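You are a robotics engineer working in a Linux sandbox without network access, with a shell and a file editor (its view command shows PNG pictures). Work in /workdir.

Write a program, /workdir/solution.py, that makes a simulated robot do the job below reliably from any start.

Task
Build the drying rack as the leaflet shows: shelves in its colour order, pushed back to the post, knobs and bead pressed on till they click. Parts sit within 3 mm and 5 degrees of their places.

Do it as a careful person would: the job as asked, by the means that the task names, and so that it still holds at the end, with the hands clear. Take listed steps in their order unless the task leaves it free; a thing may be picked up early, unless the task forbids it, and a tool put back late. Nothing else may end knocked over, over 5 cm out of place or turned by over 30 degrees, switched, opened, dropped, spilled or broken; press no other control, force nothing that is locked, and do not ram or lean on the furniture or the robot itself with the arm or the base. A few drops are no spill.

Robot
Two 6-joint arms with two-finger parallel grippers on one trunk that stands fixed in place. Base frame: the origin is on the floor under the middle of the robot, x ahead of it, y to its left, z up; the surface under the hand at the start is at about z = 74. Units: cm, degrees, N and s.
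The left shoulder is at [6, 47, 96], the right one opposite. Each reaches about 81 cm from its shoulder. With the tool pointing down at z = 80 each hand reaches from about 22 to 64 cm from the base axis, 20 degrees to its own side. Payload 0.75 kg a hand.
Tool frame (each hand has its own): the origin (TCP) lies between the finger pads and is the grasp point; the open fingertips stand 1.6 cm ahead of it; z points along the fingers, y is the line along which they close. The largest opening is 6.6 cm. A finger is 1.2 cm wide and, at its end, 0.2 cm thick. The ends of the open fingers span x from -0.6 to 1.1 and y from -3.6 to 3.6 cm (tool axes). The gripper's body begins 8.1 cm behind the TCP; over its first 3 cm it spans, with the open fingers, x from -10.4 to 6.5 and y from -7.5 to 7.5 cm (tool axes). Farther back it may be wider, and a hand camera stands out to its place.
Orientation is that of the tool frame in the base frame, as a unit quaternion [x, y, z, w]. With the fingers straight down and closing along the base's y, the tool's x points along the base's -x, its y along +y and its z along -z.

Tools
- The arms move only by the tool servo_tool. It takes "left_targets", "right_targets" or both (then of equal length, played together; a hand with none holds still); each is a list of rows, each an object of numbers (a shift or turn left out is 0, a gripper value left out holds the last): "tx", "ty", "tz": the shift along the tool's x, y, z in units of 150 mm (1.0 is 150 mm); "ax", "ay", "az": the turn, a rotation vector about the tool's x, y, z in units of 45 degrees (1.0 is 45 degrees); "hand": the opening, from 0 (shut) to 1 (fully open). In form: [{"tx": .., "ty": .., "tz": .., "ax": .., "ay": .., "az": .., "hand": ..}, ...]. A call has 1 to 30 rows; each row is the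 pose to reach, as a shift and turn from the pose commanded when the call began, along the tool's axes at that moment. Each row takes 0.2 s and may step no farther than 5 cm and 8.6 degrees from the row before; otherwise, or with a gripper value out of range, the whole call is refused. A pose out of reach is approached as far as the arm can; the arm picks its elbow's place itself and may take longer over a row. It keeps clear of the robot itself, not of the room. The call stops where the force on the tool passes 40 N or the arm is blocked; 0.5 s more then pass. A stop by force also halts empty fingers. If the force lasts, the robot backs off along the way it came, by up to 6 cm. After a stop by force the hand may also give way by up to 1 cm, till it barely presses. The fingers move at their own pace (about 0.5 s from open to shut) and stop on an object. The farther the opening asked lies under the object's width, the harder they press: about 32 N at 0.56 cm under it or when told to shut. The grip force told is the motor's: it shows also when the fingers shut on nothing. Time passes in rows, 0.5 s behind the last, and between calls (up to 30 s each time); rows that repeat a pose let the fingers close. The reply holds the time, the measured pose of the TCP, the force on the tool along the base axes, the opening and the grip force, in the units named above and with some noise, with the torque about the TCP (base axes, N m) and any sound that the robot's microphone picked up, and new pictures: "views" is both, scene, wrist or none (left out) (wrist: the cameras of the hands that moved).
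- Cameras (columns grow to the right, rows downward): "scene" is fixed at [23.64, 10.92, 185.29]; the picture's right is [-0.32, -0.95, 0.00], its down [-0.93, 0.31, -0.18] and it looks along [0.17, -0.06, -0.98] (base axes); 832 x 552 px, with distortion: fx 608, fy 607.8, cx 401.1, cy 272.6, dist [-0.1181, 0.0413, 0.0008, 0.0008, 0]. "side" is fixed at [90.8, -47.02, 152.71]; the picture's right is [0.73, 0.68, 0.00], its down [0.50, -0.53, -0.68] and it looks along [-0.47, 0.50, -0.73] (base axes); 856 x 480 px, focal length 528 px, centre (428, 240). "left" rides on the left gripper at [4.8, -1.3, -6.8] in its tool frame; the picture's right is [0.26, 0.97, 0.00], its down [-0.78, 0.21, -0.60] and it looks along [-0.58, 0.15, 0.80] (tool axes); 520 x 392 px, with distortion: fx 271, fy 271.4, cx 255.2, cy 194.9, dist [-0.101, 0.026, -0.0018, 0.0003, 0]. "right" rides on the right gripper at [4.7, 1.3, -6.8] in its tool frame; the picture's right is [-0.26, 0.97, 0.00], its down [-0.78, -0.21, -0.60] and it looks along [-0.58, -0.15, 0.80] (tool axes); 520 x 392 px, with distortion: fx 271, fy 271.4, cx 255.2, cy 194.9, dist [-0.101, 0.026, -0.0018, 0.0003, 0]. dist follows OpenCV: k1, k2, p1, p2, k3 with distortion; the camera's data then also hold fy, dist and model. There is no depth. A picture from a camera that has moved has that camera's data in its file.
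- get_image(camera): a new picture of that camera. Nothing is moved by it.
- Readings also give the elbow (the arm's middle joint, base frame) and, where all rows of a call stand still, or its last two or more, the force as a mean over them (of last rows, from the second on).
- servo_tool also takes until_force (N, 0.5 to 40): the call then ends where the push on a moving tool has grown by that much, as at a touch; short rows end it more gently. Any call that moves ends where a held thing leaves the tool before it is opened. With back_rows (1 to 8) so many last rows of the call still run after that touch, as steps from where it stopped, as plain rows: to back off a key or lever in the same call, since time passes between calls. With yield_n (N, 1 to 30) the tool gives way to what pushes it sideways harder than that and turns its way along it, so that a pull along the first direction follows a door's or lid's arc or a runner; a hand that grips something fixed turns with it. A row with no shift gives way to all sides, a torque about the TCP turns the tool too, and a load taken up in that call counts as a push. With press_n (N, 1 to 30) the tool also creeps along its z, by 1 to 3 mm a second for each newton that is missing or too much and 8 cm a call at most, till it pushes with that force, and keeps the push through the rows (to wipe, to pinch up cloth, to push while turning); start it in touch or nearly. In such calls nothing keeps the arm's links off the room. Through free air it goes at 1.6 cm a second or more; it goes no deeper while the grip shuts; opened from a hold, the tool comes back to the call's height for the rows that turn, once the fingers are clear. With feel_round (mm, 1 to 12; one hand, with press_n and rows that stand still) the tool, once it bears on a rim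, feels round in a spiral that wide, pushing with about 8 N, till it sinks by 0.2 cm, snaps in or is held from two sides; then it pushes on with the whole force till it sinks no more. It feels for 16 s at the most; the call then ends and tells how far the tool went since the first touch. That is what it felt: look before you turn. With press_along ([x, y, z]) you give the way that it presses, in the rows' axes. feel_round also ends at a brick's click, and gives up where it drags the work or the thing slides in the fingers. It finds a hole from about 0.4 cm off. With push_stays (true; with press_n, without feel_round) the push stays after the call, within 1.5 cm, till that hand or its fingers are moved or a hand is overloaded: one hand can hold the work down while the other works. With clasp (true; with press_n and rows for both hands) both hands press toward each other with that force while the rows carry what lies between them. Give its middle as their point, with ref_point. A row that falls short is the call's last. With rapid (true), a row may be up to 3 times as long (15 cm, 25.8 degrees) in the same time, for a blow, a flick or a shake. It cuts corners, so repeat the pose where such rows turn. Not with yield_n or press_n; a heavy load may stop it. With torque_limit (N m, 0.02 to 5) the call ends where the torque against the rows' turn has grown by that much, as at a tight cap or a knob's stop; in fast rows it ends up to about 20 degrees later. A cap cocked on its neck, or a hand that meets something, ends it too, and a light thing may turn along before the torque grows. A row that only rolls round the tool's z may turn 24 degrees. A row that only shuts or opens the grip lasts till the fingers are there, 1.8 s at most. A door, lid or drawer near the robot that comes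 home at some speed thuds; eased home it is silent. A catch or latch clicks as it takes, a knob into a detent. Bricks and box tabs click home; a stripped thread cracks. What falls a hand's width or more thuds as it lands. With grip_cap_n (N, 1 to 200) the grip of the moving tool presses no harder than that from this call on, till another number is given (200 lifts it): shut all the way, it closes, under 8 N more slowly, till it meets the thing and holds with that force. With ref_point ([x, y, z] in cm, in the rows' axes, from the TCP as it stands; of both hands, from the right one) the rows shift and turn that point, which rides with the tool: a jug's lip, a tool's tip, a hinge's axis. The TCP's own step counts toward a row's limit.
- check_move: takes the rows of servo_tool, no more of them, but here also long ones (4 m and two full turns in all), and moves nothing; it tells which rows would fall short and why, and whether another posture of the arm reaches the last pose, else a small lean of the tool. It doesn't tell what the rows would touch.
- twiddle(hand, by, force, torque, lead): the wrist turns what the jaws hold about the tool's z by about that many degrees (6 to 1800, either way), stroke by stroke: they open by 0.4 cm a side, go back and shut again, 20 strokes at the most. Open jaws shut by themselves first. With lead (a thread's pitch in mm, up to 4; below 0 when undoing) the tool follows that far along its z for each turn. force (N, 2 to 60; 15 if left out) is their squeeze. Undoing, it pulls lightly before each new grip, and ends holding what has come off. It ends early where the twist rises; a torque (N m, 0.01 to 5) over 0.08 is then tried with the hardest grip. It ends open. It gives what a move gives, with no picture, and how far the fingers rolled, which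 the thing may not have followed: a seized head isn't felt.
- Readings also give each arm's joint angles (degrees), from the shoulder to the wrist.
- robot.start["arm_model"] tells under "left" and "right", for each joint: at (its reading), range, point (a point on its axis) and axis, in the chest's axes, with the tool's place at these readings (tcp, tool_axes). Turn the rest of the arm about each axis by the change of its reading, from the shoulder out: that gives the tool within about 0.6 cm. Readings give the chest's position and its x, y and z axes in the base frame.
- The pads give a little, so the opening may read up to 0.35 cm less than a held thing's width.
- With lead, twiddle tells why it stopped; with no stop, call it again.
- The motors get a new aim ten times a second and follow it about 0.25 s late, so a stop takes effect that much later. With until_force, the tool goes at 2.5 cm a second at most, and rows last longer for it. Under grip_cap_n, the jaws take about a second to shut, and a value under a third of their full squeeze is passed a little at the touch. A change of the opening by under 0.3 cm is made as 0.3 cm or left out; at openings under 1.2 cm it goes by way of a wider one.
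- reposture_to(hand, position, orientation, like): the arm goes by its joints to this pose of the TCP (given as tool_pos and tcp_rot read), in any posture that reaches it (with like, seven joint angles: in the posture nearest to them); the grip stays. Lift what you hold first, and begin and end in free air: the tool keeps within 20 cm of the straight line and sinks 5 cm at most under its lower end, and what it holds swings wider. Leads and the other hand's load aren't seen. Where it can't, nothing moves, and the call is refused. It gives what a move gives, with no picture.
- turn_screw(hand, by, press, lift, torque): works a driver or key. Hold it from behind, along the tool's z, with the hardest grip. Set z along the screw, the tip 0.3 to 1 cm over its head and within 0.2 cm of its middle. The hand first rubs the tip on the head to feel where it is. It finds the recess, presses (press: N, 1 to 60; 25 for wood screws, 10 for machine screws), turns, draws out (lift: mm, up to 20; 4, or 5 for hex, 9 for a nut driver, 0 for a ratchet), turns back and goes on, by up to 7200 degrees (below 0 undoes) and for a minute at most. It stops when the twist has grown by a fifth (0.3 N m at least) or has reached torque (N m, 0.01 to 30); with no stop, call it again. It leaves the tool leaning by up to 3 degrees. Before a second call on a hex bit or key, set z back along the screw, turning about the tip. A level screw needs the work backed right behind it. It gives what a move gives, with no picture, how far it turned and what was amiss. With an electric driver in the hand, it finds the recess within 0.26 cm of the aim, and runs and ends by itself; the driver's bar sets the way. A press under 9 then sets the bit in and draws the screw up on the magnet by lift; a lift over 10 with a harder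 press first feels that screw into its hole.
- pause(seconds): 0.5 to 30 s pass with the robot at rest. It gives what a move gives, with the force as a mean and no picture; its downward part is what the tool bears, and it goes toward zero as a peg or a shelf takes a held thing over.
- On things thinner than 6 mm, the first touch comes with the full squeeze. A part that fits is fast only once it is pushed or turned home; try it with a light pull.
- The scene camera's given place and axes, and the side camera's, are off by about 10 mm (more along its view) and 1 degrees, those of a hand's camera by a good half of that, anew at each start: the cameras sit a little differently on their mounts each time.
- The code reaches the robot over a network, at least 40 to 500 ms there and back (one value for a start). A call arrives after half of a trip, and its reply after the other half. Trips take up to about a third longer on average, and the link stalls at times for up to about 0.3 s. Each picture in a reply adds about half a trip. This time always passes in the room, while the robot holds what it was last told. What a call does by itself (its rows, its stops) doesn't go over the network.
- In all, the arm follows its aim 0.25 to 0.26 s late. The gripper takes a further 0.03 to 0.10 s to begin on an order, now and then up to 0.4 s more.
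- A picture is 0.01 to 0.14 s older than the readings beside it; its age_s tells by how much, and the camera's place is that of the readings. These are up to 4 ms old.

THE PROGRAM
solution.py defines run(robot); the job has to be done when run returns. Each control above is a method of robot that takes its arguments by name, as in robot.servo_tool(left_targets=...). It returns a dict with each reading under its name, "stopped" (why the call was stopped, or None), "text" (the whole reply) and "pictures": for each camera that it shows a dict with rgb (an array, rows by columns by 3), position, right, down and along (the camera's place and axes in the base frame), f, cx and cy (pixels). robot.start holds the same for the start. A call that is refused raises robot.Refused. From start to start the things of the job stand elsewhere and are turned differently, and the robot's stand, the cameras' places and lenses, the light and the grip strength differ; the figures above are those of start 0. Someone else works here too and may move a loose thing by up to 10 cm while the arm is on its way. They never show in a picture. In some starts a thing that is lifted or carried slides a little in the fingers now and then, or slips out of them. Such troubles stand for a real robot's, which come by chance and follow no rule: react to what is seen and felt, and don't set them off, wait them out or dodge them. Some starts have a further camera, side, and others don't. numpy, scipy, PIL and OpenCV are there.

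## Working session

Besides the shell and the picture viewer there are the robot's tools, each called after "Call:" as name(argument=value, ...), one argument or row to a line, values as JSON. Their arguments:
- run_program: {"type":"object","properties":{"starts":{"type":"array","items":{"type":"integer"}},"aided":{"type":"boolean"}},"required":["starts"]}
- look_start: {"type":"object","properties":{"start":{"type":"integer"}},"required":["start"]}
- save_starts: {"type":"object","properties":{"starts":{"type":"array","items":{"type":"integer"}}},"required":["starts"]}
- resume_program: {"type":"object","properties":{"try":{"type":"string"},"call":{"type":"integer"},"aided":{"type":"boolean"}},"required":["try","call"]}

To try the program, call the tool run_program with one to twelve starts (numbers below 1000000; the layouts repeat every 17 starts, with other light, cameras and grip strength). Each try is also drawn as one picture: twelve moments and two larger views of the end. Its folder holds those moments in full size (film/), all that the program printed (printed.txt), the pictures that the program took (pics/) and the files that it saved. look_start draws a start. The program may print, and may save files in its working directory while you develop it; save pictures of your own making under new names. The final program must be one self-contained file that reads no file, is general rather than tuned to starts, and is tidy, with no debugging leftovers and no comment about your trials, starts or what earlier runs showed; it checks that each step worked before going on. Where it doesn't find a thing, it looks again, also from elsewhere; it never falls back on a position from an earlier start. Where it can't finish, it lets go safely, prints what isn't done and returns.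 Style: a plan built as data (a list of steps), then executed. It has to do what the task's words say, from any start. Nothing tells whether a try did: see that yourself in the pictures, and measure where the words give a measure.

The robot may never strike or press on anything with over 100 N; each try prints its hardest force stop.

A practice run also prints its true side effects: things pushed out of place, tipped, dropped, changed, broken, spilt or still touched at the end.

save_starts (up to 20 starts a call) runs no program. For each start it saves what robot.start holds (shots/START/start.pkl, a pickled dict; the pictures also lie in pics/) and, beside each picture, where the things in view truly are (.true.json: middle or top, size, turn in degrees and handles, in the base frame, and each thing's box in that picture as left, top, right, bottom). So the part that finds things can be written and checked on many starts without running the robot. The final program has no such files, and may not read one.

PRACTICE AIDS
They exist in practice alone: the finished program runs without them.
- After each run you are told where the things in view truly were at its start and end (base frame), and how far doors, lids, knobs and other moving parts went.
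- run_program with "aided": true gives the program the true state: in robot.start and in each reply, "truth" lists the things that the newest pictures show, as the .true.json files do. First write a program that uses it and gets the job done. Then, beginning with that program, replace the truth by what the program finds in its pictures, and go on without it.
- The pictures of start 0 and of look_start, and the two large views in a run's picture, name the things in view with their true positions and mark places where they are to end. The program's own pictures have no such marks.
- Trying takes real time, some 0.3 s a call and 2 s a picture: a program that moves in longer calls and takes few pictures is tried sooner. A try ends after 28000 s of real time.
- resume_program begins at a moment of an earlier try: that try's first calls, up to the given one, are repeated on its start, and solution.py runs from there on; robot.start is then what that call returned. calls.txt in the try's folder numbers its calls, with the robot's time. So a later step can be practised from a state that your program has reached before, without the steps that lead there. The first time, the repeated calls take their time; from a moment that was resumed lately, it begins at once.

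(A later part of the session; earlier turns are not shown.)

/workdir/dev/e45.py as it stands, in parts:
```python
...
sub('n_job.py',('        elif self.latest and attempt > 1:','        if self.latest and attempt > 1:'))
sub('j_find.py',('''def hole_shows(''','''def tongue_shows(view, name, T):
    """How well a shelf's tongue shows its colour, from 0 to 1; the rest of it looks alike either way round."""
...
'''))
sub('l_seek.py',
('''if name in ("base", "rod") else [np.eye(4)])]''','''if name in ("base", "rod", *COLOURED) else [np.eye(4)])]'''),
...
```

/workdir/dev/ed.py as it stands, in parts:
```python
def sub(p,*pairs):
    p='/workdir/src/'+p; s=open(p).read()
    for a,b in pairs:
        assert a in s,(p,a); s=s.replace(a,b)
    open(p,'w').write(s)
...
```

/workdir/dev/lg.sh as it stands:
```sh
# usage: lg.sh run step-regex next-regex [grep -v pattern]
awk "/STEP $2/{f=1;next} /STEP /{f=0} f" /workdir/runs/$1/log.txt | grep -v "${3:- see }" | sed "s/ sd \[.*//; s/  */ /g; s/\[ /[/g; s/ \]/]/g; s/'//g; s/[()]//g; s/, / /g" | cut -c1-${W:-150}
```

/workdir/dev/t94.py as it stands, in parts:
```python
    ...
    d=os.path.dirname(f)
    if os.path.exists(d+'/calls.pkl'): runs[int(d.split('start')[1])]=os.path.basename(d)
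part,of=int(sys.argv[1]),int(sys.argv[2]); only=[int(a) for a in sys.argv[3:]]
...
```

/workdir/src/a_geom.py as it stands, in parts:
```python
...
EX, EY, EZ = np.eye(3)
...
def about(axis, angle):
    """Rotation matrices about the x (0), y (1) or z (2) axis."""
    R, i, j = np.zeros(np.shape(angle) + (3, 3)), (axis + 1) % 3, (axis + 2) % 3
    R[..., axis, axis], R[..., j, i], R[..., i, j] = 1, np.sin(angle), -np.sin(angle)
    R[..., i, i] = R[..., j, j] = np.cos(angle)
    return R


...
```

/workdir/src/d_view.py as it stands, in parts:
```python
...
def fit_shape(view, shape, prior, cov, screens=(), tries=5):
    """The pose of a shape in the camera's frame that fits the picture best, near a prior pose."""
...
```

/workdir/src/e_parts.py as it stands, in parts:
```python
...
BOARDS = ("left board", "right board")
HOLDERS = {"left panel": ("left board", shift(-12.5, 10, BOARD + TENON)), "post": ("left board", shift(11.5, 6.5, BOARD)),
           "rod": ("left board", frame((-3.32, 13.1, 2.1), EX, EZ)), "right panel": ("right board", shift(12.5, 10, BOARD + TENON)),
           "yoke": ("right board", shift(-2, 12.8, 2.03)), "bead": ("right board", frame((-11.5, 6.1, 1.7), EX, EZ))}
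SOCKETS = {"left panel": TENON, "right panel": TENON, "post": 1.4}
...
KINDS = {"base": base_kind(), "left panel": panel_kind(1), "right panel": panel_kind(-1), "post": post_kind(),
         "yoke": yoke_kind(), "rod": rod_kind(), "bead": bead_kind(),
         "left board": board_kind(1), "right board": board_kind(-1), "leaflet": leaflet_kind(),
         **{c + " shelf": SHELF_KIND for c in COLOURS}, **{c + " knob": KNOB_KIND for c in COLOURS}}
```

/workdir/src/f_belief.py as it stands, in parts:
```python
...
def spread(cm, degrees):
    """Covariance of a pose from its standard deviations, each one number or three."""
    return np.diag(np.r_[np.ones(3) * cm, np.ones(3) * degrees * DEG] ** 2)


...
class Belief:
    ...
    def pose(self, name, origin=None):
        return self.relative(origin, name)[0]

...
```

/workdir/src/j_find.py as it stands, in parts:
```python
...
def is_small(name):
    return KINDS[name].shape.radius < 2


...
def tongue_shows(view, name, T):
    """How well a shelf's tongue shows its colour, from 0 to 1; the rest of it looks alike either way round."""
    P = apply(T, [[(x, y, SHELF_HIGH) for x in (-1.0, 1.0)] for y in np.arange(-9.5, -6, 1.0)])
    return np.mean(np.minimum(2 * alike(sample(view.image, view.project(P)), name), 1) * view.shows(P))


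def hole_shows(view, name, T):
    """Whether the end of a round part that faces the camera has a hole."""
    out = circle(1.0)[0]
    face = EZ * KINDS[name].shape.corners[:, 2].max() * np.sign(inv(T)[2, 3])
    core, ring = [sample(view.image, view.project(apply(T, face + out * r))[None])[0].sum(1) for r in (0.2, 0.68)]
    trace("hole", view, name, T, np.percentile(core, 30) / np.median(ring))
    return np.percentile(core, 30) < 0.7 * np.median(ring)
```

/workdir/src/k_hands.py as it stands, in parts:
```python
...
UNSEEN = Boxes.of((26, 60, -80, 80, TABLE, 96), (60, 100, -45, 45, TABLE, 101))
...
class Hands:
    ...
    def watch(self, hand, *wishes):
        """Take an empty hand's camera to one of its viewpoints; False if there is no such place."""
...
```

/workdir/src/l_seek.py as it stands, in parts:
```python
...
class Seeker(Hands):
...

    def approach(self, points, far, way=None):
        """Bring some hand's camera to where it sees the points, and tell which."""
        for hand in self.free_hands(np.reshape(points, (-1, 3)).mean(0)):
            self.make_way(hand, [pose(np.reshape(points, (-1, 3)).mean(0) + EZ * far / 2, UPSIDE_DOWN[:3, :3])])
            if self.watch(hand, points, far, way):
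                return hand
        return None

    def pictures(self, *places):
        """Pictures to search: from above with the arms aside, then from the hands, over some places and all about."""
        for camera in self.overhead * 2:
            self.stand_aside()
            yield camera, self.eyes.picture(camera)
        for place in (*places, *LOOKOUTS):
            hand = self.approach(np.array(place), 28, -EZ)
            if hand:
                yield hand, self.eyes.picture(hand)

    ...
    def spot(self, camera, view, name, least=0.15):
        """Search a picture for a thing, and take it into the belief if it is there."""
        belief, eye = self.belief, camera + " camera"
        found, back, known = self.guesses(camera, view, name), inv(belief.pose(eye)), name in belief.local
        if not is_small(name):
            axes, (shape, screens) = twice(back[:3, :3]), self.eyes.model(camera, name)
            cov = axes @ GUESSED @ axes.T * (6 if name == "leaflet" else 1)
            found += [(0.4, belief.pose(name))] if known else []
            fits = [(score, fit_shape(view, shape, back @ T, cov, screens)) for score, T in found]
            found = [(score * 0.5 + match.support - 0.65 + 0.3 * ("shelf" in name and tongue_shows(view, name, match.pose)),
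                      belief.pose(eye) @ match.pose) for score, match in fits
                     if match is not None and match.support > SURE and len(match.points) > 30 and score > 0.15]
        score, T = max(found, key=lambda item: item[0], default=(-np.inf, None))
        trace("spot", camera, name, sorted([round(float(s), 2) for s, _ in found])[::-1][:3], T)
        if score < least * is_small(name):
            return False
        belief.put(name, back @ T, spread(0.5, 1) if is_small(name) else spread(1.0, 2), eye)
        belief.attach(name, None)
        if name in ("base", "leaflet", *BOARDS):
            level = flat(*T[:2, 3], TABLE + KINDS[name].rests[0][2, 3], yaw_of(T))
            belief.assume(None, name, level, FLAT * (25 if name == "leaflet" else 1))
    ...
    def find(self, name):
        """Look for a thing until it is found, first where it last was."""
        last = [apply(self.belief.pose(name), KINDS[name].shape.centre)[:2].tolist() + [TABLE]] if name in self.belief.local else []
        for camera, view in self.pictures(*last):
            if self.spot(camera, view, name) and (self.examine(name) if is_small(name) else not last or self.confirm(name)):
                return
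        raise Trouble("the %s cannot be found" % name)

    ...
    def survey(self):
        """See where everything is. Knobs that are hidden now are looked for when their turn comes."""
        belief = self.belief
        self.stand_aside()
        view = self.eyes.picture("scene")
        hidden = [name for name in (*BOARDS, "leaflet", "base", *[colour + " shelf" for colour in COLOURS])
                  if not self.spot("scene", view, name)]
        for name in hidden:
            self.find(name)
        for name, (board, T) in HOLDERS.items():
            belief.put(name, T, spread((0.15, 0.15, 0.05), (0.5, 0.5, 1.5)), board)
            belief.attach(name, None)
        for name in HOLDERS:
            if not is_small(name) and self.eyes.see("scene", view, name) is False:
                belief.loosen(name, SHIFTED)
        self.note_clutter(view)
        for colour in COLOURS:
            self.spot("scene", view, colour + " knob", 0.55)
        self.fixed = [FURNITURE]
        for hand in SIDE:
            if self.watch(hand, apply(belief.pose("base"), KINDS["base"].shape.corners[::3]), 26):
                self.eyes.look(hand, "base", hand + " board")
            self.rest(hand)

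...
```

```bash
cd /workdir/dev; sed -i "s|if os.path.exists(d+'/calls.pkl'): runs|if os.path.exists(d+'/calls.pkl') and os.path.exists(d+'/pics/000_scene.json'): runs|" t94.py; ls /workdir/runs/*/pics/000_scene.json | wc -l; df -h /workdir | tail -1
(OMP_NUM_THREADS=1 python t94.py 0 2 > /tmp/sv0.txt 2>&1 &) ; OMP_NUM_THREADS=1 timeout 560 python t94.py 1 2 > /tmp/sv1.txt 2>&1; cat /tmp/sv0.txt /tmp/sv1.txt | sort -n | cut -c1-220
```

```text
50
/dev/vda        252G   13G   69G  16% /
64 13 5s lbo 0.29 rbo 0.39/0.20 lle 0.81 bba 0.52/0.43 bsh 0.83/0.41 gsh 0.89/0.45 ysh 0.89/0.64 rsh 1.00/0.57  
67 16 5s lbo 0.44 rbo 0.43 lle 0.83 bba 0.55/0.41 bsh 0.91/0.49 gsh 0.98/0.60 ysh 0.93/0.51 rsh 1.00/0.55  
74 6 4s lbo 0.40 rbo 0.44 lle 0.81 bba 0.46/0.38 bsh 0.89/0.46 gsh 0.70/0.21 ysh 0.97/0.53 rsh 0.82/0.37  
75 7 4s lbo 0.48 rbo 0.38 lle 0.80 bba 0.55/0.44 bsh 0.97/0.53 gsh 0.93/0.66 ysh 1.00/0.57 rsh 0.92/0.47  
76 8 4s lbo 0.39/0.00 rbo 0.44 lle 0.55 bba 0.51/0.40 bsh 0.97/0.55 gsh 0.80/0.38 ysh 1.00/0.55 rsh 0.85/0.42  
77 9 4s lbo 0.30 rbo 0.41/0.29 lle 0.82 bba 0.53/0.42 bsh 0.87/0.46 gsh 0.94/0.51 ysh 0.89/0.44 rsh 1.00/0.55  
79 11 4s lbo 0.47/0.14 rbo 0.41 lle 0.81 bba 0.64/0.51 bsh 0.96/0.53 gsh 0.85/0.41 ysh 0.93/0.51 rsh 0.94/0.51  
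80 12 4s lbo 0.42 rbo 0.29 lle 0.80 bba 0.54/0.43 bsh 0.95/0.52 gsh 0.99/0.56 ysh 0.91/0.47 rsh 0.98/0.54  
81 13 4s lbo 0.37 rbo 0.34 lle 0.82 bba 0.63/0.49 bsh 0.94/0.49 gsh 0.88/0.43 ysh 0.91/0.48 rsh 1.01/0.57  
82 14 4s lbo 0.39 rbo 0.39/0.14 lle 0.74 bba 0.52/0.40 bsh 0.93/0.50 gsh 0.96/0.53 ysh 0.93/0.49 rsh 0.98/0.53  
83 15 4s lbo 0.43 rbo 0.47 lle 0.81 bba 0.60/0.50 bsh 0.99/0.57 gsh 0.85/0.42 ysh 0.96/0.51 rsh 0.89/0.45  
85 0 4s lbo 0.40 rbo 0.50 lle 0.81 bba 0.56/0.43 bsh 1.01/0.58 gsh 0.89/0.48 ysh 0.84/0.42 rsh 0.96/0.52  
86 1 4s lbo 0.47 rbo 0.33 lle 0.82 bba 0.58/0.46 bsh 0.91/0.57 gsh 0.82/0.52 ysh 0.93/0.48 rsh 0.81/0.43  
87 2 4s lbo 0.38 rbo 0.55/0.01 lle 0.83 bba 0.66/0.54 bsh 1.01/0.59 gsh 0.86/0.43 ysh 0.93/0.48 rsh 0.94/0.50  
88 3 4s lbo 0.41/-0.01 rbo 0.41 lle 0.83 bba 0.54/0.46 bsh 0.90/0.48 gsh 1.00/0.57 ysh 0.81/0.40 rsh 1.00/0.58  
90 5 4s lbo 0.40 rbo 0.41 lle 0.83 bba 0.61/0.51 bsh 0.93/0.49 gsh 0.96/0.52 ysh 0.87/0.46 rsh 1.02/0.58  
94 9 4s lbo 0.39/0.01 rbo 0.48 lle 0.81 bba 0.66/0.52 bsh 1.00/0.56 gsh 0.92/0.48 ysh 0.97/0.54 rsh 0.96/0.51  
96 11 4s lbo 0.48/0.14 rbo 0.32/0.15 lle 0.82 bba 0.52/0.42 bsh 0.88/0.46 gsh 0.94/0.51 ysh 0.87/0.45 rsh 1.00/0.56  
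98 13 4s lbo 0.39 rbo 0.39 lle 0.81 bba 0.45/0.36 bsh 0.84/0.44 gsh 0.94/0.50 ysh 0.59/0.30 rsh 0.96/0.53  
100 15 5s lbo 0.18 rbo 0.28 lle 0.82 bba 0.52/0.41 bsh 0.80/0.39 gsh 0.77/0.51 ysh 0.79/0.37 rsh 0.76/0.36  
102 0 4s lbo 0.43 rbo 0.44 lle 0.83 bba 0.46/0.38 bsh 0.95/0.52 gsh 0.99/0.54 ysh 0.86/0.44 rsh 1.02/0.56  
103 1 4s lbo 0.36 rbo 0.47/0.00 lle 0.79 bba 0.55/0.43 bsh 0.86/0.44 gsh 1.01/0.56 ysh 0.81/0.39 rsh 1.00/0.57  
106 4 4s lbo 0.33/0.08 rbo 0.31 lle 0.82 bba 0.53/0.44 bsh 0.89/0.47 gsh 0.97/0.54 ysh 0.94/0.74 rsh 1.00/0.56  
107 5 4s lbo 0.39 rbo 0.41 lle 0.82 bba 0.58/0.49 bsh 0.98/0.56 gsh 0.90/0.63 ysh 0.91/0.49 rsh 0.96/0.51  
108 6 4s lbo 0.28 rbo 0.41 lle 0.83 bba 0.61/0.50 bsh 0.83/0.40 gsh 0.82/0.36 ysh 0.84/0.42 rsh 0.96/0.52  
109 7 4s lbo 0.33 rbo 0.32 lle 0.82 bba 0.53/0.38 bsh 0.93/0.49 gsh 0.98/0.61 ysh 0.94/0.50 rsh 0.97/0.53  
110 8 4s lbo 0.34/0.05 rbo 0.43/0.26 lle 0.82 bba 0.55/0.44 bsh 0.87/0.44 gsh 1.01/0.56 ysh 0.83/0.43 rsh 1.01/0.57  
112 10 4s lbo 0.41 rbo 0.46 lle 0.78 bba 0.42/0.33 bsh 0.92/0.47 gsh 0.78/0.36 ysh 1.03/0.61 rsh 0.86/0.43  
114 12 4s lbo 0.37 rbo 0.38 lle 0.83 bba 0.47/0.36 bsh 0.89/0.45 gsh 1.01/0.58 ysh 0.87/0.43 rsh 0.97/0.51  
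116 14 4s lbo 0.38 rbo 0.23/0.10 lle 0.82 bba 0.48/0.37 bsh 1.01/0.57 gsh 0.83/0.58 ysh 0.97/0.53 rsh 0.93/0.49  
117 15 5s lbo 0.34 rbo 0.50 lle 0.74 bba 0.43/0.31 bsh 0.87/0.65 gsh 0.64/0.35 ysh 0.71/0.29 rsh 0.72/0.37  
119 0 4s lbo 0.30 rbo 0.37 lle 0.83 bba 0.44/0.35 bsh 0.82/0.42 gsh 0.98/0.55 ysh 0.80/0.44 rsh 1.00/0.58  
120 1 5s lbo 0.44 rbo 0.30 lle 0.79 bba 0.51/0.40 bsh 0.86/0.63 gsh 0.68/0.41 ysh 0.76/0.52 rsh 0.77/0.37  
121 2 4s lbo 0.37 rbo 0.42 lle 0.78 bba 0.57/0.45 bsh 0.96/0.52 gsh 0.75/0.37 ysh 1.02/0.57 rsh 0.79/0.36  
122 3 5s lbo 0.47/0.08 rbo 0.36 lle 0.82 bba 0.56/0.46 bsh 0.94/0.51 gsh 0.97/0.53 ysh 0.86/0.45 rsh 0.99/0.55  
123 4 5s lbo 0.31/0.12 rbo 0.17/0.16 lle 0.82 bba 0.54/0.39 bsh 0.92/0.51 gsh 0.91/0.47 ysh 0.44/0.38 rsh 0.83/0.26 BAD [('right panel', 50.1, 11), ('right board', 47.2, 11), ('yoke', 47.5, 11), ('bead', 45.3, 11)] 
125 6 5s lbo 0.26 rbo 0.35/0.07 lle 0.82 bba 0.43/0.35 bsh 0.74/0.34 gsh 0.67/0.46 ysh 0.82/0.38 rsh 0.81/0.50  
128 9 4s lbo 0.40/0.11 rbo 0.33 lle 0.78 bba 0.49/0.39 bsh 1.01/0.56 gsh 0.83/0.39 ysh 1.00/0.56 rsh 0.87/0.44  
129 10 5s lbo 0.37 rbo 0.47 lle 0.82 bba 0.44/0.36 bsh 0.94/0.50 gsh 0.88/0.45 ysh 1.00/0.57 rsh 0.92/0.48  
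130 11 5s lbo 0.33/0.05 rbo 0.28/0.16 lle 0.82 bba 0.43/0.33 bsh 0.88/0.46 gsh 0.89/0.47 ysh 0.86/0.45 rsh 1.01/0.59  
131 12 4s lbo 0.41 rbo 0.37 lle 0.80 bba 0.62/0.52 bsh 0.99/0.55 gsh 0.83/0.41 ysh 0.96/0.54 rsh 0.91/0.48  
132 13 5s lbo 0.40 rbo 0.33 lle 0.75 bba 0.52/0.42 bsh 1.00/0.56 gsh 0.82/0.36 ysh 0.92/0.49 rsh 0.90/0.46  
```

```bash
cd /workdir/dev; cat ed.py; cat > e49.py <<'E'
from ed import *
sub('j_find.py',('''def hole_shows(''','''def kit_shows(view, name, T):
    """How well the parts that are laid out on a board show in their holders, from 0 to 1."""
    fits = [fit_shape(view, KINDS[part].shape, T @ place, spread(0.3, 1.5)) for part, (board, place) in HOLDERS.items()
            if board == name and not is_small(part)]
    return np.mean([match.support if match else 0 for match in fits])


def hole_shows('''))
sub('l_seek.py',
('''            found = [(score * 0.5 + match.support - 0.65 + 0.3 * ("shelf" in name and tongue_shows(view, name, match.pose)),
                      belief.pose(eye) @ match.pose) for score, match in fits
''','''            found = [(score * 0.5 + match.support - 0.65 + 0.3 * ("shelf" in name and tongue_shows(view, name, match.pose))
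                      + (name in BOARDS and not known and kit_shows(view, name, match.pose) - 0.4),
                      belief.pose(eye) @ match.pose) for score, match in fits
'''),
('''(*BOARDS, "leaflet", "base", *[colour''','''("leaflet", *BOARDS, "base", *[colour'''),
('''    def approach(self, points, far, way=None):''','''    def approach(self, points, far, *wishes):'''),
('''            if self.watch(hand, points, far, way):''','''            if self.watch(hand, points, far, *wishes):'''),
('''    def pictures(self, *places):
        """Pictures to search: from above with the arms aside, then from the hands, over some places and all about."""''',
'''    def pictures(self, name, *places):
        """Pictures to search for a thing: from above with the arms aside, then from the hands, over some places and all about.

        While something tall may stand anywhere, the hands stay high.
        """'''),
('''self.approach(np.array(place), 28, -EZ)''','''self.approach(np.array(place), 28, -EZ, [UNSEEN] * (name in ("base", *SOCKETS, *BOARDS)))'''),
('''self.pictures(*last)''','''self.pictures(name, *last)'''))
E
python e49.py; grep -n "pictures(" ../src/*.py
(OMP_NUM_THREADS=1 python t94.py 0 2 > /tmp/sv0.txt 2>&1 &) ; OMP_NUM_THREADS=1 timeout 560 python t94.py 1 2 > /tmp/sv1.txt 2>&1; sleep 8; cat /tmp/sv0.txt /tmp/sv1.txt | sort -n | sed 's/bsh.*rsh [^ ]*//' | cut -c1-200
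```

```text
def sub(p,*pairs):
    p='/workdir/src/'+p; s=open(p).read()
    for a,b in pairs:
        assert a in s,(p,a); s=s.replace(a,b)
    open(p,'w').write(s)
def between(p,a,b,new):
    p='/workdir/src/'+p; s=open(p).read(); i=s.index(a); j=s.index(b,i) if b else len(s)
    open(p,'w').write(s[:i]+new+s[j:])
../src/l_seek.py:33:    def pictures(self, name, *places):
../src/l_seek.py:108:        for camera, view in self.pictures(name, *last):
64 13 5s lle 0.81 lbo 0.55 rbo 0.59/0.31 bba 0.52/0.45   
67 16 5s lle 0.83 lbo 0.70 rbo 0.71 bba 0.54/0.41   
74 6 4s lle 0.81 lbo 0.66 rbo 0.69 bba 0.50/0.40   
75 7 4s lle 0.80 lbo 0.78 rbo 0.64 bba 0.56/0.44   
76 8 4s lle 0.51 lbo 0.64/-0.32 rbo 0.71/-0.08 bba 0.52/0.42   
77 9 4s lle 0.82 lbo 0.62/0.01 rbo 0.61/0.28 bba 0.52/0.42   
79 11 5s lle 0.82 lbo 0.67/0.41 rbo 0.63 bba 0.64/0.51   
80 12 4s lle 0.80 lbo 0.75 rbo 0.62 bba 0.54/0.43   
81 13 4s lle 0.82 lbo 0.65 rbo 0.58 bba 0.63/0.50   
82 14 4s lle 0.73 lbo 0.71 rbo 0.67/-0.15 bba 0.51/0.40   
83 15 5s lle 0.81 lbo 0.70 rbo 0.69 bba 0.60/0.50   
85 0 5s lle 0.82 lbo 0.74 rbo 0.75 bba 0.55/0.43   
86 1 5s lle 0.81 lbo 0.80 rbo 0.68 bba 0.58/0.46   
87 2 5s lle 0.83 lbo 0.64 rbo 0.90/-0.08 bba 0.67/0.55   
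88 3 4s lle 0.83 lbo 0.77/-0.16 rbo 0.70 bba 0.55/0.46   
90 5 4s lle 0.83 lbo 0.65 rbo 0.66 bba 0.61/0.50   
94 9 4s lle 0.81 lbo 0.62/-0.15 rbo 0.83 bba 0.65/0.52   
96 11 5s lle 0.82 lbo 0.79/0.03 rbo 0.56/0.17 bba 0.52/0.43   
98 13 4s lle 0.81 lbo 0.74 rbo 0.66 bba 0.45/0.36   
100 15 5s lle 0.81 lbo 0.57 rbo 0.62 bba 0.51/0.41   
102 0 5s lle 0.83 lbo 0.71 rbo 0.66 bba 0.47/0.37   
103 1 4s lle 0.79 lbo 0.73/-0.25 rbo 0.72 bba 0.54/0.42   
106 4 5s lle 0.82 lbo 0.71/-0.06 rbo 0.62 bba 0.54/0.44   
107 5 4s lle 0.82 lbo 0.73 rbo 0.67 bba 0.58/0.48   
108 6 4s lle 0.83 lbo 0.48 rbo 0.58 bba 0.61/0.50   
109 7 4s lle 0.83 lbo 0.61 rbo 0.59/0.18 bba 0.53/0.41   
110 8 4s lle 0.82 lbo 0.76 rbo 0.74/0.24 bba 0.52/0.43   
112 10 4s lle 0.78 lbo 0.70/-0.30 rbo 0.74 bba 0.40/0.33   
114 12 4s lle 0.83 lbo 0.62 rbo 0.55 bba 0.46/0.38   
116 14 4s lle 0.83 lbo 0.69 rbo 0.47/-0.02 bba 0.48/0.38   
117 15 4s lle 0.74 lbo 0.60 rbo 0.82/-0.22 bba 0.43/0.31   
119 0 4s lle 0.83 lbo 0.70/-0.21 rbo 0.58 bba 0.45/0.38   
120 1 4s lle 0.79 lbo 0.68 rbo 0.56 bba 0.51/0.40   
121 2 4s lle 0.78 lbo 0.60 rbo 0.64 bba 0.57/0.45   
122 3 4s lle 0.82 lbo 0.80/-0.09 rbo 0.63/-0.13 bba 0.55/0.47   
123 4 4s lle 0.82 lbo 0.64/0.19 rbo 0.41/0.20 bba 0.57/0.41   
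125 6 4s lle 0.83 lbo 0.58 rbo 0.72/-0.02 bba 0.43/0.34   
128 9 4s lle 0.78 lbo 0.74/0.23 rbo 0.61 bba 0.48/0.39   
129 10 5s lle 0.82 lbo 0.72 rbo 0.75 bba 0.45/0.37   
130 11 4s lle 0.82 lbo 0.62/0.12 rbo 0.49/0.24 bba 0.43/0.33   
131 12 4s lle 0.80 lbo 0.72 rbo 0.61 bba 0.63/0.54   
132 13 5s lle 0.75 lbo 0.70 rbo 0.56 bba 0.53/0.42   
135 16 5s lle 0.82 lbo 0.84/-0.11 rbo 0.71 bba 0.60/0.48   
```

```bash
cd /workdir; W=150 bash dev/lg.sh 048_start128 "post" | head -120
```

```text
 110 178.8 note choice post left cost 2.8 grip 7 stops 2
 115 187.4 miss take [-0.04 -0.07 -0.02]
 116 188.4 note grip post 1.06 for 1.19 force 31.2
 122 197.3 nose 4.32 [-0.04 -0.16 0.] [0.11 0.99 -0.62] [12.1 -10.5 1.3] lean 0.00
 122 197.3 note peck post 1.8 [0. 0.] mouth [0.02 0.03 0.01]
 125 200.2 nose 2.75 [-0.2 0.06 -0.] [0.01 0.49 0.39] [-2.5 2.1 2.5] lean 0.00
 126 202.7 nose 1.82 [0.35 0.3 -0.] [0.5 -0.72 -0.03] [5.2 -4.5 9.1] lean 0.00
 128 202.7 nose 1.77 [0.04 0.17 -0.] [-0.15 0.89 0.09] [5.2 -4.5 9.1] lean 0.00
 129 209.1 note wiggled
 131 209.1 nose 1.77 [-0.05 0.33 -0.] [0.53 -0.29 0.45] [10.5 -9.3 3.4] lean 0.00
 131 209.1 note peck post 1.8 [0. 0.] mouth [0.03 0.05 0.02]
 134 212.9 nose 3.01 [0.05 -0.01 0.] [0.12 -0.04 -0.32] [1.2 -0.9 2.8] lean 0.00
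 135 215.8 nose 1.82 [0.23 0.33 -0.] [0.47 -0.55 0.18] [2.1 -2.7 6.9] lean 0.00
 137 215.8 nose 1.75 [0. 0.21 -0.] [-0.02 0.53 0.25] [2.1 -2.7 6.9] lean 0.00
 138 222.2 note wiggled
 140 222.2 nose 1.68 [-0. 0.23 -0.] [0.01 0.35 -1.49] [0.8 -1.4 12.3] lean 0.00
 141 225.0 nose 1.67 [0.22 0.32 -0.] [0.5 -0.48 0.05] [2.8 -2.1 7.3] lean 0.00
 143 225.0 nose 1.71 [0.01 0.3 -0.] [0.31 0.48 0.21] [2.8 -2.1 7.3] lean 0.00
 144 231.5 note wiggled
 146 231.5 nose 1.67 [0. 0.36 -0.] [0.76 -0.12 -1.49] [0.6 0.6 10.8] lean 0.00
 146 231.5 note peck post 1.8 [0.06 0.08] mouth [0.04 0.06 0.02]
 149 235.1 nose 2.73 [-0.04 0.12 -0.] [0.63 -0.37 -0.35] [-3.6 3.2 0.8] lean 0.00
 150 237.2 nose 1.77 [0.1 0.18 -0.] [0.12 -0.49 0.02] [1.9 -1.1 5.9] lean 0.00
 152 237.2 nose 1.77 [-0.01 0.05 -0.] [-0.48 0.06 0.49] [1.9 -1.1 5.9] lean 0.00
 153 243.8 note wiggled
 155 243.8 nose 1.71 [-0.06 0.15 -0.] [-0.16 0.3 -0.93] [1.4 -2.9 11.5] lean 0.00
 155 243.8 note peck post 1.8 [-0.1 -0.03] mouth [0.04 0.06 0.02]
 158 247.3 nose 2.87 [0.1 0.22 -0.] [0.7 -0.08 -0.17] [0.6 -0.5 3.5] lean 0.00
 159 250.1 nose 1.77 [0.36 0.26 -0.] [0.42 -0.74 0.16] [3.4 -2.7 8.5] lean 0.00
 161 250.1 nose 1.77 [0.07 0.11 -0.] [-0.31 0.73 0.29] [3.4 -2.7 8.5] lean 0.00
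 162 256.6 note wiggled
 164 256.6 nose 1.71 [-0.08 0.38 -0.] [0.17 0.63 -1.89] [4.5 -4.1 10.0] lean 0.00
 164 256.6 note peck post 1.8 [0.09 -0.03] mouth [0.05 0.07 0.02]
 167 260.2 nose 2.89 [0.02 0.01 -0.] [0.38 -0.55 -0.1] [2.9 -1.0 3.2] lean 0.00
 168 263.1 nose 1.73 [0.09 -0.01 0.] [0.06 -0.41 -0.06] [-1.5 0.4 4.6] lean 0.00
 170 263.1 nose 1.74 [-0.01 -0.05 0.] [-0.19 0.07 0.04] [-1.5 0.4 4.6] lean 0.00
 171 269.5 note wiggled
 173 269.5 nose 0.99 [0.03 -0.22 0.] [-0.3 -0.7 -0.42] [1.3 -2.2 7.3] lean 0.00
 174 271.7 nose 1.06 [0.45 -0.02 0.] [-0.12 -1.18 0.6] [1.1 -1.1 12.4] lean 0.00
 176 271.7 nose 1.05 [-0.03 -0.21 0.] [-0.43 0.47 0.62] [1.1 -1.1 12.4] lean 0.00
 177 274.3 nose 1.29 [0.73 -0.05 0.] [-0.22 -1.42 0.91] [3.6 -5.2 17.7] lean 0.00
 179 274.3 nose 1.16 [-0.03 -0.16 0.] [-0.94 2.12 0.78] [3.6 -5.2 17.7] lean 0.00
 180 280.8 note wiggled
 182 280.8 nose 1.62 [0.11 0.11 -0.] [-0.39 0.28 0.24] [-6.5 4.6 7.1] lean 0.00
 182 280.8 TROUBLE the post has turned in the fingers
 257 360.7 TROUBLE the post does not go into its holder
 331 431.2 note choice post left cost 4.0 grip 23 stops 2
 336 439.6 miss take [-0. 0.03 0.01]
 337 440.6 note grip post 1.06 for 1.19 force 31.0
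 343 449.2 nose 4.58 [-0.07 0.21 -0.] [0.45 -0. 0.55] [-11.0 10.4 -2.9] lean 0.00
 343 449.2 note peck post 1.8 [0. 0.] mouth [0.05 0.06 0.02]
 346 451.8 nose 2.54 [-0.16 0.08 -0.] [-0.13 0.3 0.01] [2.5 -2.6 2.5] lean 0.00
 347 454.5 nose 0.88 [-0.1 -0.12 0.] [-0.02 0.37 0.04] [3.6 -3.9 2.1] lean 0.00
 349 454.5 nose 0.94 [-0.01 -0.12 0.] [-0.02 -0. 0.04] [3.6 -3.9 2.1] lean 0.00
 350 456.8 nose 0.48 [0.09 0.03 -0.] [0.24 -0.18 -0.19] [1.0 -0.8 3.4] lean 0.00
 352 456.8 nose 0.49 [0.02 -0.06 0.] [0.02 0.05 0.71] [1.0 -0.8 3.4] lean 0.00
 353 459.0 nose 0.35 [0.03 -0.1 0.] [0.02 0.09 0.05] [-0.1 -1.0 3.4] lean 0.00
 355 459.0 nose 0.36 [0.02 -0.07 0.] [0.05 0.11 -0.22] [-0.1 -1.0 3.4] lean 0.00
 356 465.4 note wiggled
 358 465.4 nose 0.11 [0.03 -0.13 0.] [0.14 0.08 -0.31] [-6.9 5.2 6.0] lean 0.00
 362 468.8 seat post [0.03 -0.01 0.11 0.16 0.26 -0.18]
```

```bash
cd /workdir; cat dev/mont.py; R=runs/048_start128/ov; python dev/mont.py v/m.jpg 3 0.6 $R/170_right.jpg $R/173_right.jpg $R/179_right.jpg $R/182_right.jpg $R/169_left.jpg $R/181_left.jpg
```

```text
import cv2,sys,numpy as np
def mont(files,out,cols=2,sc=1.0):
    ims=[]
    for f in files:
        im=cv2.imread(f) if isinstance(f,str) else f
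        if sc!=1: im=cv2.resize(im,None,fx=sc,fy=sc,interpolation=cv2.INTER_CUBIC if sc>1 else cv2.INTER_AREA)
        if isinstance(f,str): cv2.putText(im,f.split('/')[-1][:-4],(3,14),0,0.5,(0,255,255),1)
        ims.append(im)
    H=max(i.shape[0] for i in ims);W=max(i.shape[1] for i in ims)
    ims=[cv2.copyMakeBorder(i,0,H-i.shape[0],0,W-i.shape[1],0) for i in ims]
    while len(ims)%cols: ims.append(np.zeros_like(ims[0]))
    cv2.imwrite(out,np.vstack([np.hstack(ims[i:i+cols]) for i in range(0,len(ims),cols)]))
if __name__=='__main__':
    mont(sys.argv[4:],sys.argv[1],int(sys.argv[2]),float(sys.argv[3]))
```

View /workdir/v/m.jpg

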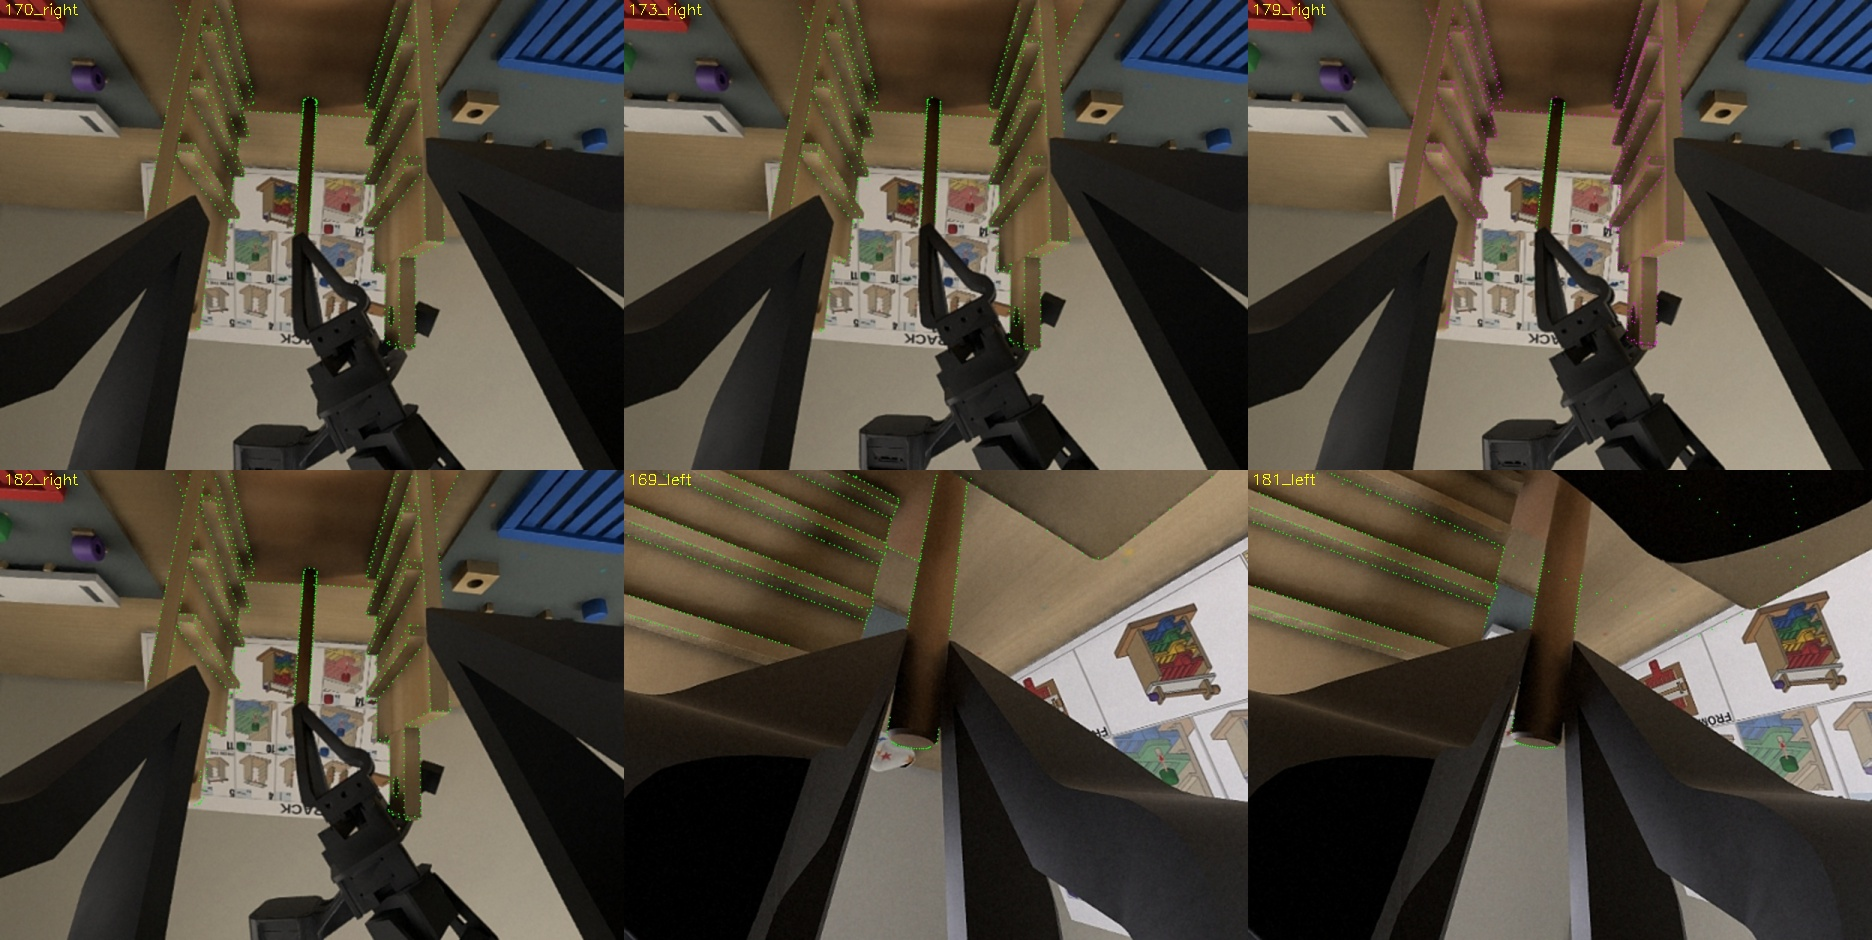

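```bash
cd /workdir; cat src/c_hand.py src/g_space.py; cat dev/lg.sh
```

```text
# ---------------------------------------------------------------- the hand

OPEN = 6.6
TIP = 1.6
CAMERA_MOUNT = {
    "left": pose([4.77, -1.27, -6.85], rot(np.array([-31.0, -23.97, 72.43]) * DEG)),
    "right": pose([4.79, 1.18, -6.88], rot(np.array([-25.55, -33.43, 100.75]) * DEG)),
}


def finger_point(way, back, edge, outer=0):
    """A point of a shut finger, so far back from its tip, on its -x (0) or +x (1) edge."""
    x = (-0.11 - 0.365 * back, 0.87 + 0.198 * back)[edge]
    return x, way * (0.102 * back + outer * (0.2 + 0.336 * back)), TIP - back


def finger_shape(way):
    wedge = Solid([finger_point(way, b, e, o) for b in (0, 8) for e in (0, 1) for o in (0, 1)], True)
    knuckle = Solid([(x, way * y, z) for x, z in ((1.6, -2.7), (2.3, -3.3), (2.65, -4.2), (2.65, -7), (0, -7))
                     for y in (0.6, 3.0)], True)
    shape = Shape([], lines=[(finger_point(way, 0.15, 0), finger_point(way, 5, 0)),
                             (finger_point(way, 0.15, 1, 1), finger_point(way, 3, 1, 1))]
                  + [(finger_point(way, 0, 0), finger_point(way, 0, 1))] * 2, blank=[wedge, knuckle])
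    return shape


FINGERS = {way: finger_shape(way) for way in (-1, 1)}


def finger_screens(mount, opening):
    """The fingers as they stand before a hand's camera."""
    return [(FINGERS[way], inv(mount) @ shift(y=way * opening / 2), 0.12) for way in (-1, 1)]


def finger_boxes(opening):
    spans = []
    for near, far in ((0, 0.4), (0.4, 0.9), (0.9, 1.6), (1.6, 2.6), (2.6, 3.8), (3.8, 5.0), (5.0, 7.0), (7.0, 8.8)):
        low, high = {7.0: (-2.8, 2.8), 8.8: (-2.2, 2.0)}.get(far, [finger_point(1, far, edge)[0] for edge in (0, 1)])
        inner, outer = finger_point(1, near, 0)[1], min(finger_point(1, far, 0, 1)[1], 2.9)
        spans += [(low, high, way * (opening / 2 + inner), way * (opening / 2 + outer), TIP - far, TIP - near)
                  for way in (-1, 1)]
    return Boxes.of(*spans)


HAND_BODY = Boxes.join([
    Boxes.of((-2.1, 1.6, -7.6, 7.6, -9.7, -7.0), (1.6, 6.5, -2.4, 2.4, -9.0, -6.6), (-4.2, 1.6, -2.6, 2.6, -13.3, -8.0),
             (-7.5, -4.0, -2.2, 2.2, -13.3, -11.2), (-3.8, 3.8, -3.8, 3.8, -22.5, -13.0), margin=0.4),
    Boxes.of((-2.2, 2.2, -2.2, 2.2, -1.2, 1.2), margin=0.4).at(shift(-8.8, 0, -11.2) @ turn(EY, 25 * DEG))])


def link_boxes(hand, postures):
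    """The upper arm and the forearm in each of the postures."""
    _, points, directions = chain(hand, np.array(postures))
    along, across = unit(points[:, 2:4] - points[:, 1:3]), directions[:, 1:3]
    axes = np.stack([np.cross(across, along), across, along], -1).reshape(-1, 3, 3)
    halves = np.tile([[4.5, 4.5, 18.5], [3.2, 3.5, 17.5]], (len(postures), 1))
    return Boxes((points[:, 2:4] + points[:, 1:3]).reshape(-1, 3) / 2, axes, halves, np.ones(len(axes)))
# ------------------------------------------------------- room for the arms

PLATFORM = 83.6
FURNITURE = Boxes.join([Boxes.of((18, 110, -90, 90, 60, TABLE)),
                        Boxes.of((-40, 18, -75, 75, 60, PLATFORM), margin=1.3),
                        Boxes.of((-22, -8, -6, 6, 83, 190), margin=1.0)])
POSTURE_LOW = np.array([-120, -70, 22, -168, 10, -171]) * DEG
POSTURE_HIGH = np.array([120, 67, 168, 168, 120, 171]) * DEG
SAFE_GAP = 2.0


def postures_for(hand, poses):
    """Joint angles for tool poses, and whether they keep well within the joints' ranges."""
    q, reached = solve(hand, np.asarray(poses))
    return q, reached & ((q > POSTURE_LOW) & (q < POSTURE_HIGH)).all(-1)


def posture(hand, T):
    q, good = postures_for(hand, T)
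    return q if good else None


def line_postures(hand, poses):
    """The postures for lines of tool poses, and whether each can be had, following on those before it."""
    q, good = postures_for(hand, poses)
    good[..., 1:] &= np.abs(np.diff(q, axis=-2)).max(-1) < 2.0
    return q, np.logical_and.accumulate(good, -1)


def strain(q):
    """How awkward postures are: nearly stretched, near a limit or with the wrist nearly straight."""
    slack = np.minimum(q - POSTURE_LOW, POSTURE_HIGH - q) / (np.array([20, 12, 34, 60, 25, 15]) * DEG)
    return np.maximum(1 - slack, 0) ** 2 @ [1, 1, 7, 1, 2, 1.5] + 0.15 * q[..., 3] ** 2


def arm_boxes(hand, q, opening):
    T = forward(hand, q)
    return Boxes.join([finger_boxes(opening).at(T), HAND_BODY.at(T), link_boxes(hand, [q])])


class Space:
    """What one arm has to keep clear of.

    The fingers may touch the things in touch; load is what rides with the tool, as boxes in its frame.
    """

    def __init__(self, hand, opening, obstacles, touch=(), load=None):
        self.hand, self.fingers, self.load = hand, finger_boxes(opening), load
        self.obstacles = Boxes.join(obstacles)
        self.all = Boxes.join([self.obstacles, *touch])

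    def rooms(self, postures):
        """For each posture, how much room is left to the fingers, the hand's body, the links and the load."""
        poses = forward(self.hand, np.array(postures))
        sets = [(self.fingers.at(poses), self.obstacles), (HAND_BODY.at(poses), self.all),
                (link_boxes(self.hand, postures), self.all)]
        if self.load is not None:
            sets.append((self.load.at(poses), self.all))
        return np.array([boxes.room(others).reshape(len(poses), -1).min(1) for boxes, others in sets])

    def room(self, postures):
        return self.rooms(postures).min(0)

    def route(self, start, goal):
        """Postures from start to goal, such that the straight joint moves between them are clear."""
        rng = np.random.default_rng(0)
        nodes = [start, goal] + [q for end in (start, goal) for q in self.ways_out(end)]
        ends = self.room([start, goal]) - 0.15
        if ends[1] < -0.6:
            return None
        for least, gain, more in ((SAFE_GAP, 0.12, 0), (SAFE_GAP, 0.12, 25), (1.4, 0.05, 25), (0.8, 0, 40)):
            for _ in range(more):
                q = start + (goal - start) * rng.uniform() + rng.normal(size=6) * [0.4, 0.3, 0.3, 0.3, 0.3, 0.5]
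                nodes.append(np.clip(q - [0, 0.3, 0, 0, 0, 0], POSTURE_LOW, POSTURE_HIGH))
            free = nodes[:2] + [q for q, room in zip(nodes[2:], self.room(nodes[2:])) if room >= least]

            def clear(i, j):
                size = joint_way(free[i], free[j])
                t = np.linspace(0, 1, int(size / 2.0) + 3)
                need = np.full(len(t), least)
                for node, way in ((i, t), (j, 1 - t)):
                    if node < 2:
                        need = np.minimum(need, ends[node] + gain * size * way)
                return (self.room(free[i] + t[:, None] * (free[j] - free[i])) >= need).all()

            path = shortest_path(joint_way(np.array(free)[:, None], np.array(free)) + 8, clear)
            if path:
                return [free[i] for i in path]
        return None

    def ways_out(self, q):
        """Postures above, behind and nearer to the shoulder than the given one."""
        T = forward(self.hand, q)
        inward, back = unit((shoulder(self.hand) - T[:3, 3]) * [1, 1, 0]), -T[:3, 2]
        steps = [EZ * 4, EZ * 10, EZ * 18 + inward * 5, back * 3, back * 7, back * 4 + EZ * 3, inward * 8 + EZ * 3,
                 inward * 3 + EZ * 4, inward * 16 + EZ * 12]
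        found, good = postures_for(self.hand, moved(T, steps))
        raised = [np.clip(q + np.array([0, -a, a * b, 0, a * (1 - b), 0]) * DEG, POSTURE_LOW, POSTURE_HIGH)
                  for a, b in ((6, 0), (18, 0), (40, 0.4))]
        return list(found[good]) + raised


def joint_way(a, b):
    """About how far the hand goes between two postures."""
    return np.linalg.norm((a - b) * [50, 50, 42, 22, 24, 15], axis=-1)


def shortest_path(lengths, clear=lambda i, j: True):
    """The shortest chain of nodes from the first to the second whose links are clear, tested as needed."""
    lengths, tested = np.array(lengths, float), set()
    while True:
        far, before = dijkstra(lengths, indices=0, return_predecessors=True)
        if not np.isfinite(far[1]):
            return None
        path = [1]
        while path[0]:
            path.insert(0, before[path[0]])
        for i, j in zip(path, path[1:]):
            if (i, j) not in tested:
                tested.add((i, j))
                if not clear(i, j):
                    lengths[i, j] = lengths[j, i] = np.inf
                    break
        else:
            return path
# usage: lg.sh run step-regex next-regex [grep -v pattern]
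awk "/STEP $2/{f=1;next} /STEP /{f=0} f" /workdir/runs/$1/log.txt | grep -v "${3:- see }" | sed "s/ sd \[.*//; s/  */ /g; s/\[ /[/g; s/ \]/]/g; s/'//g; s/[()]//g; s/, / /g" | cut -c1-${W:-150}
```

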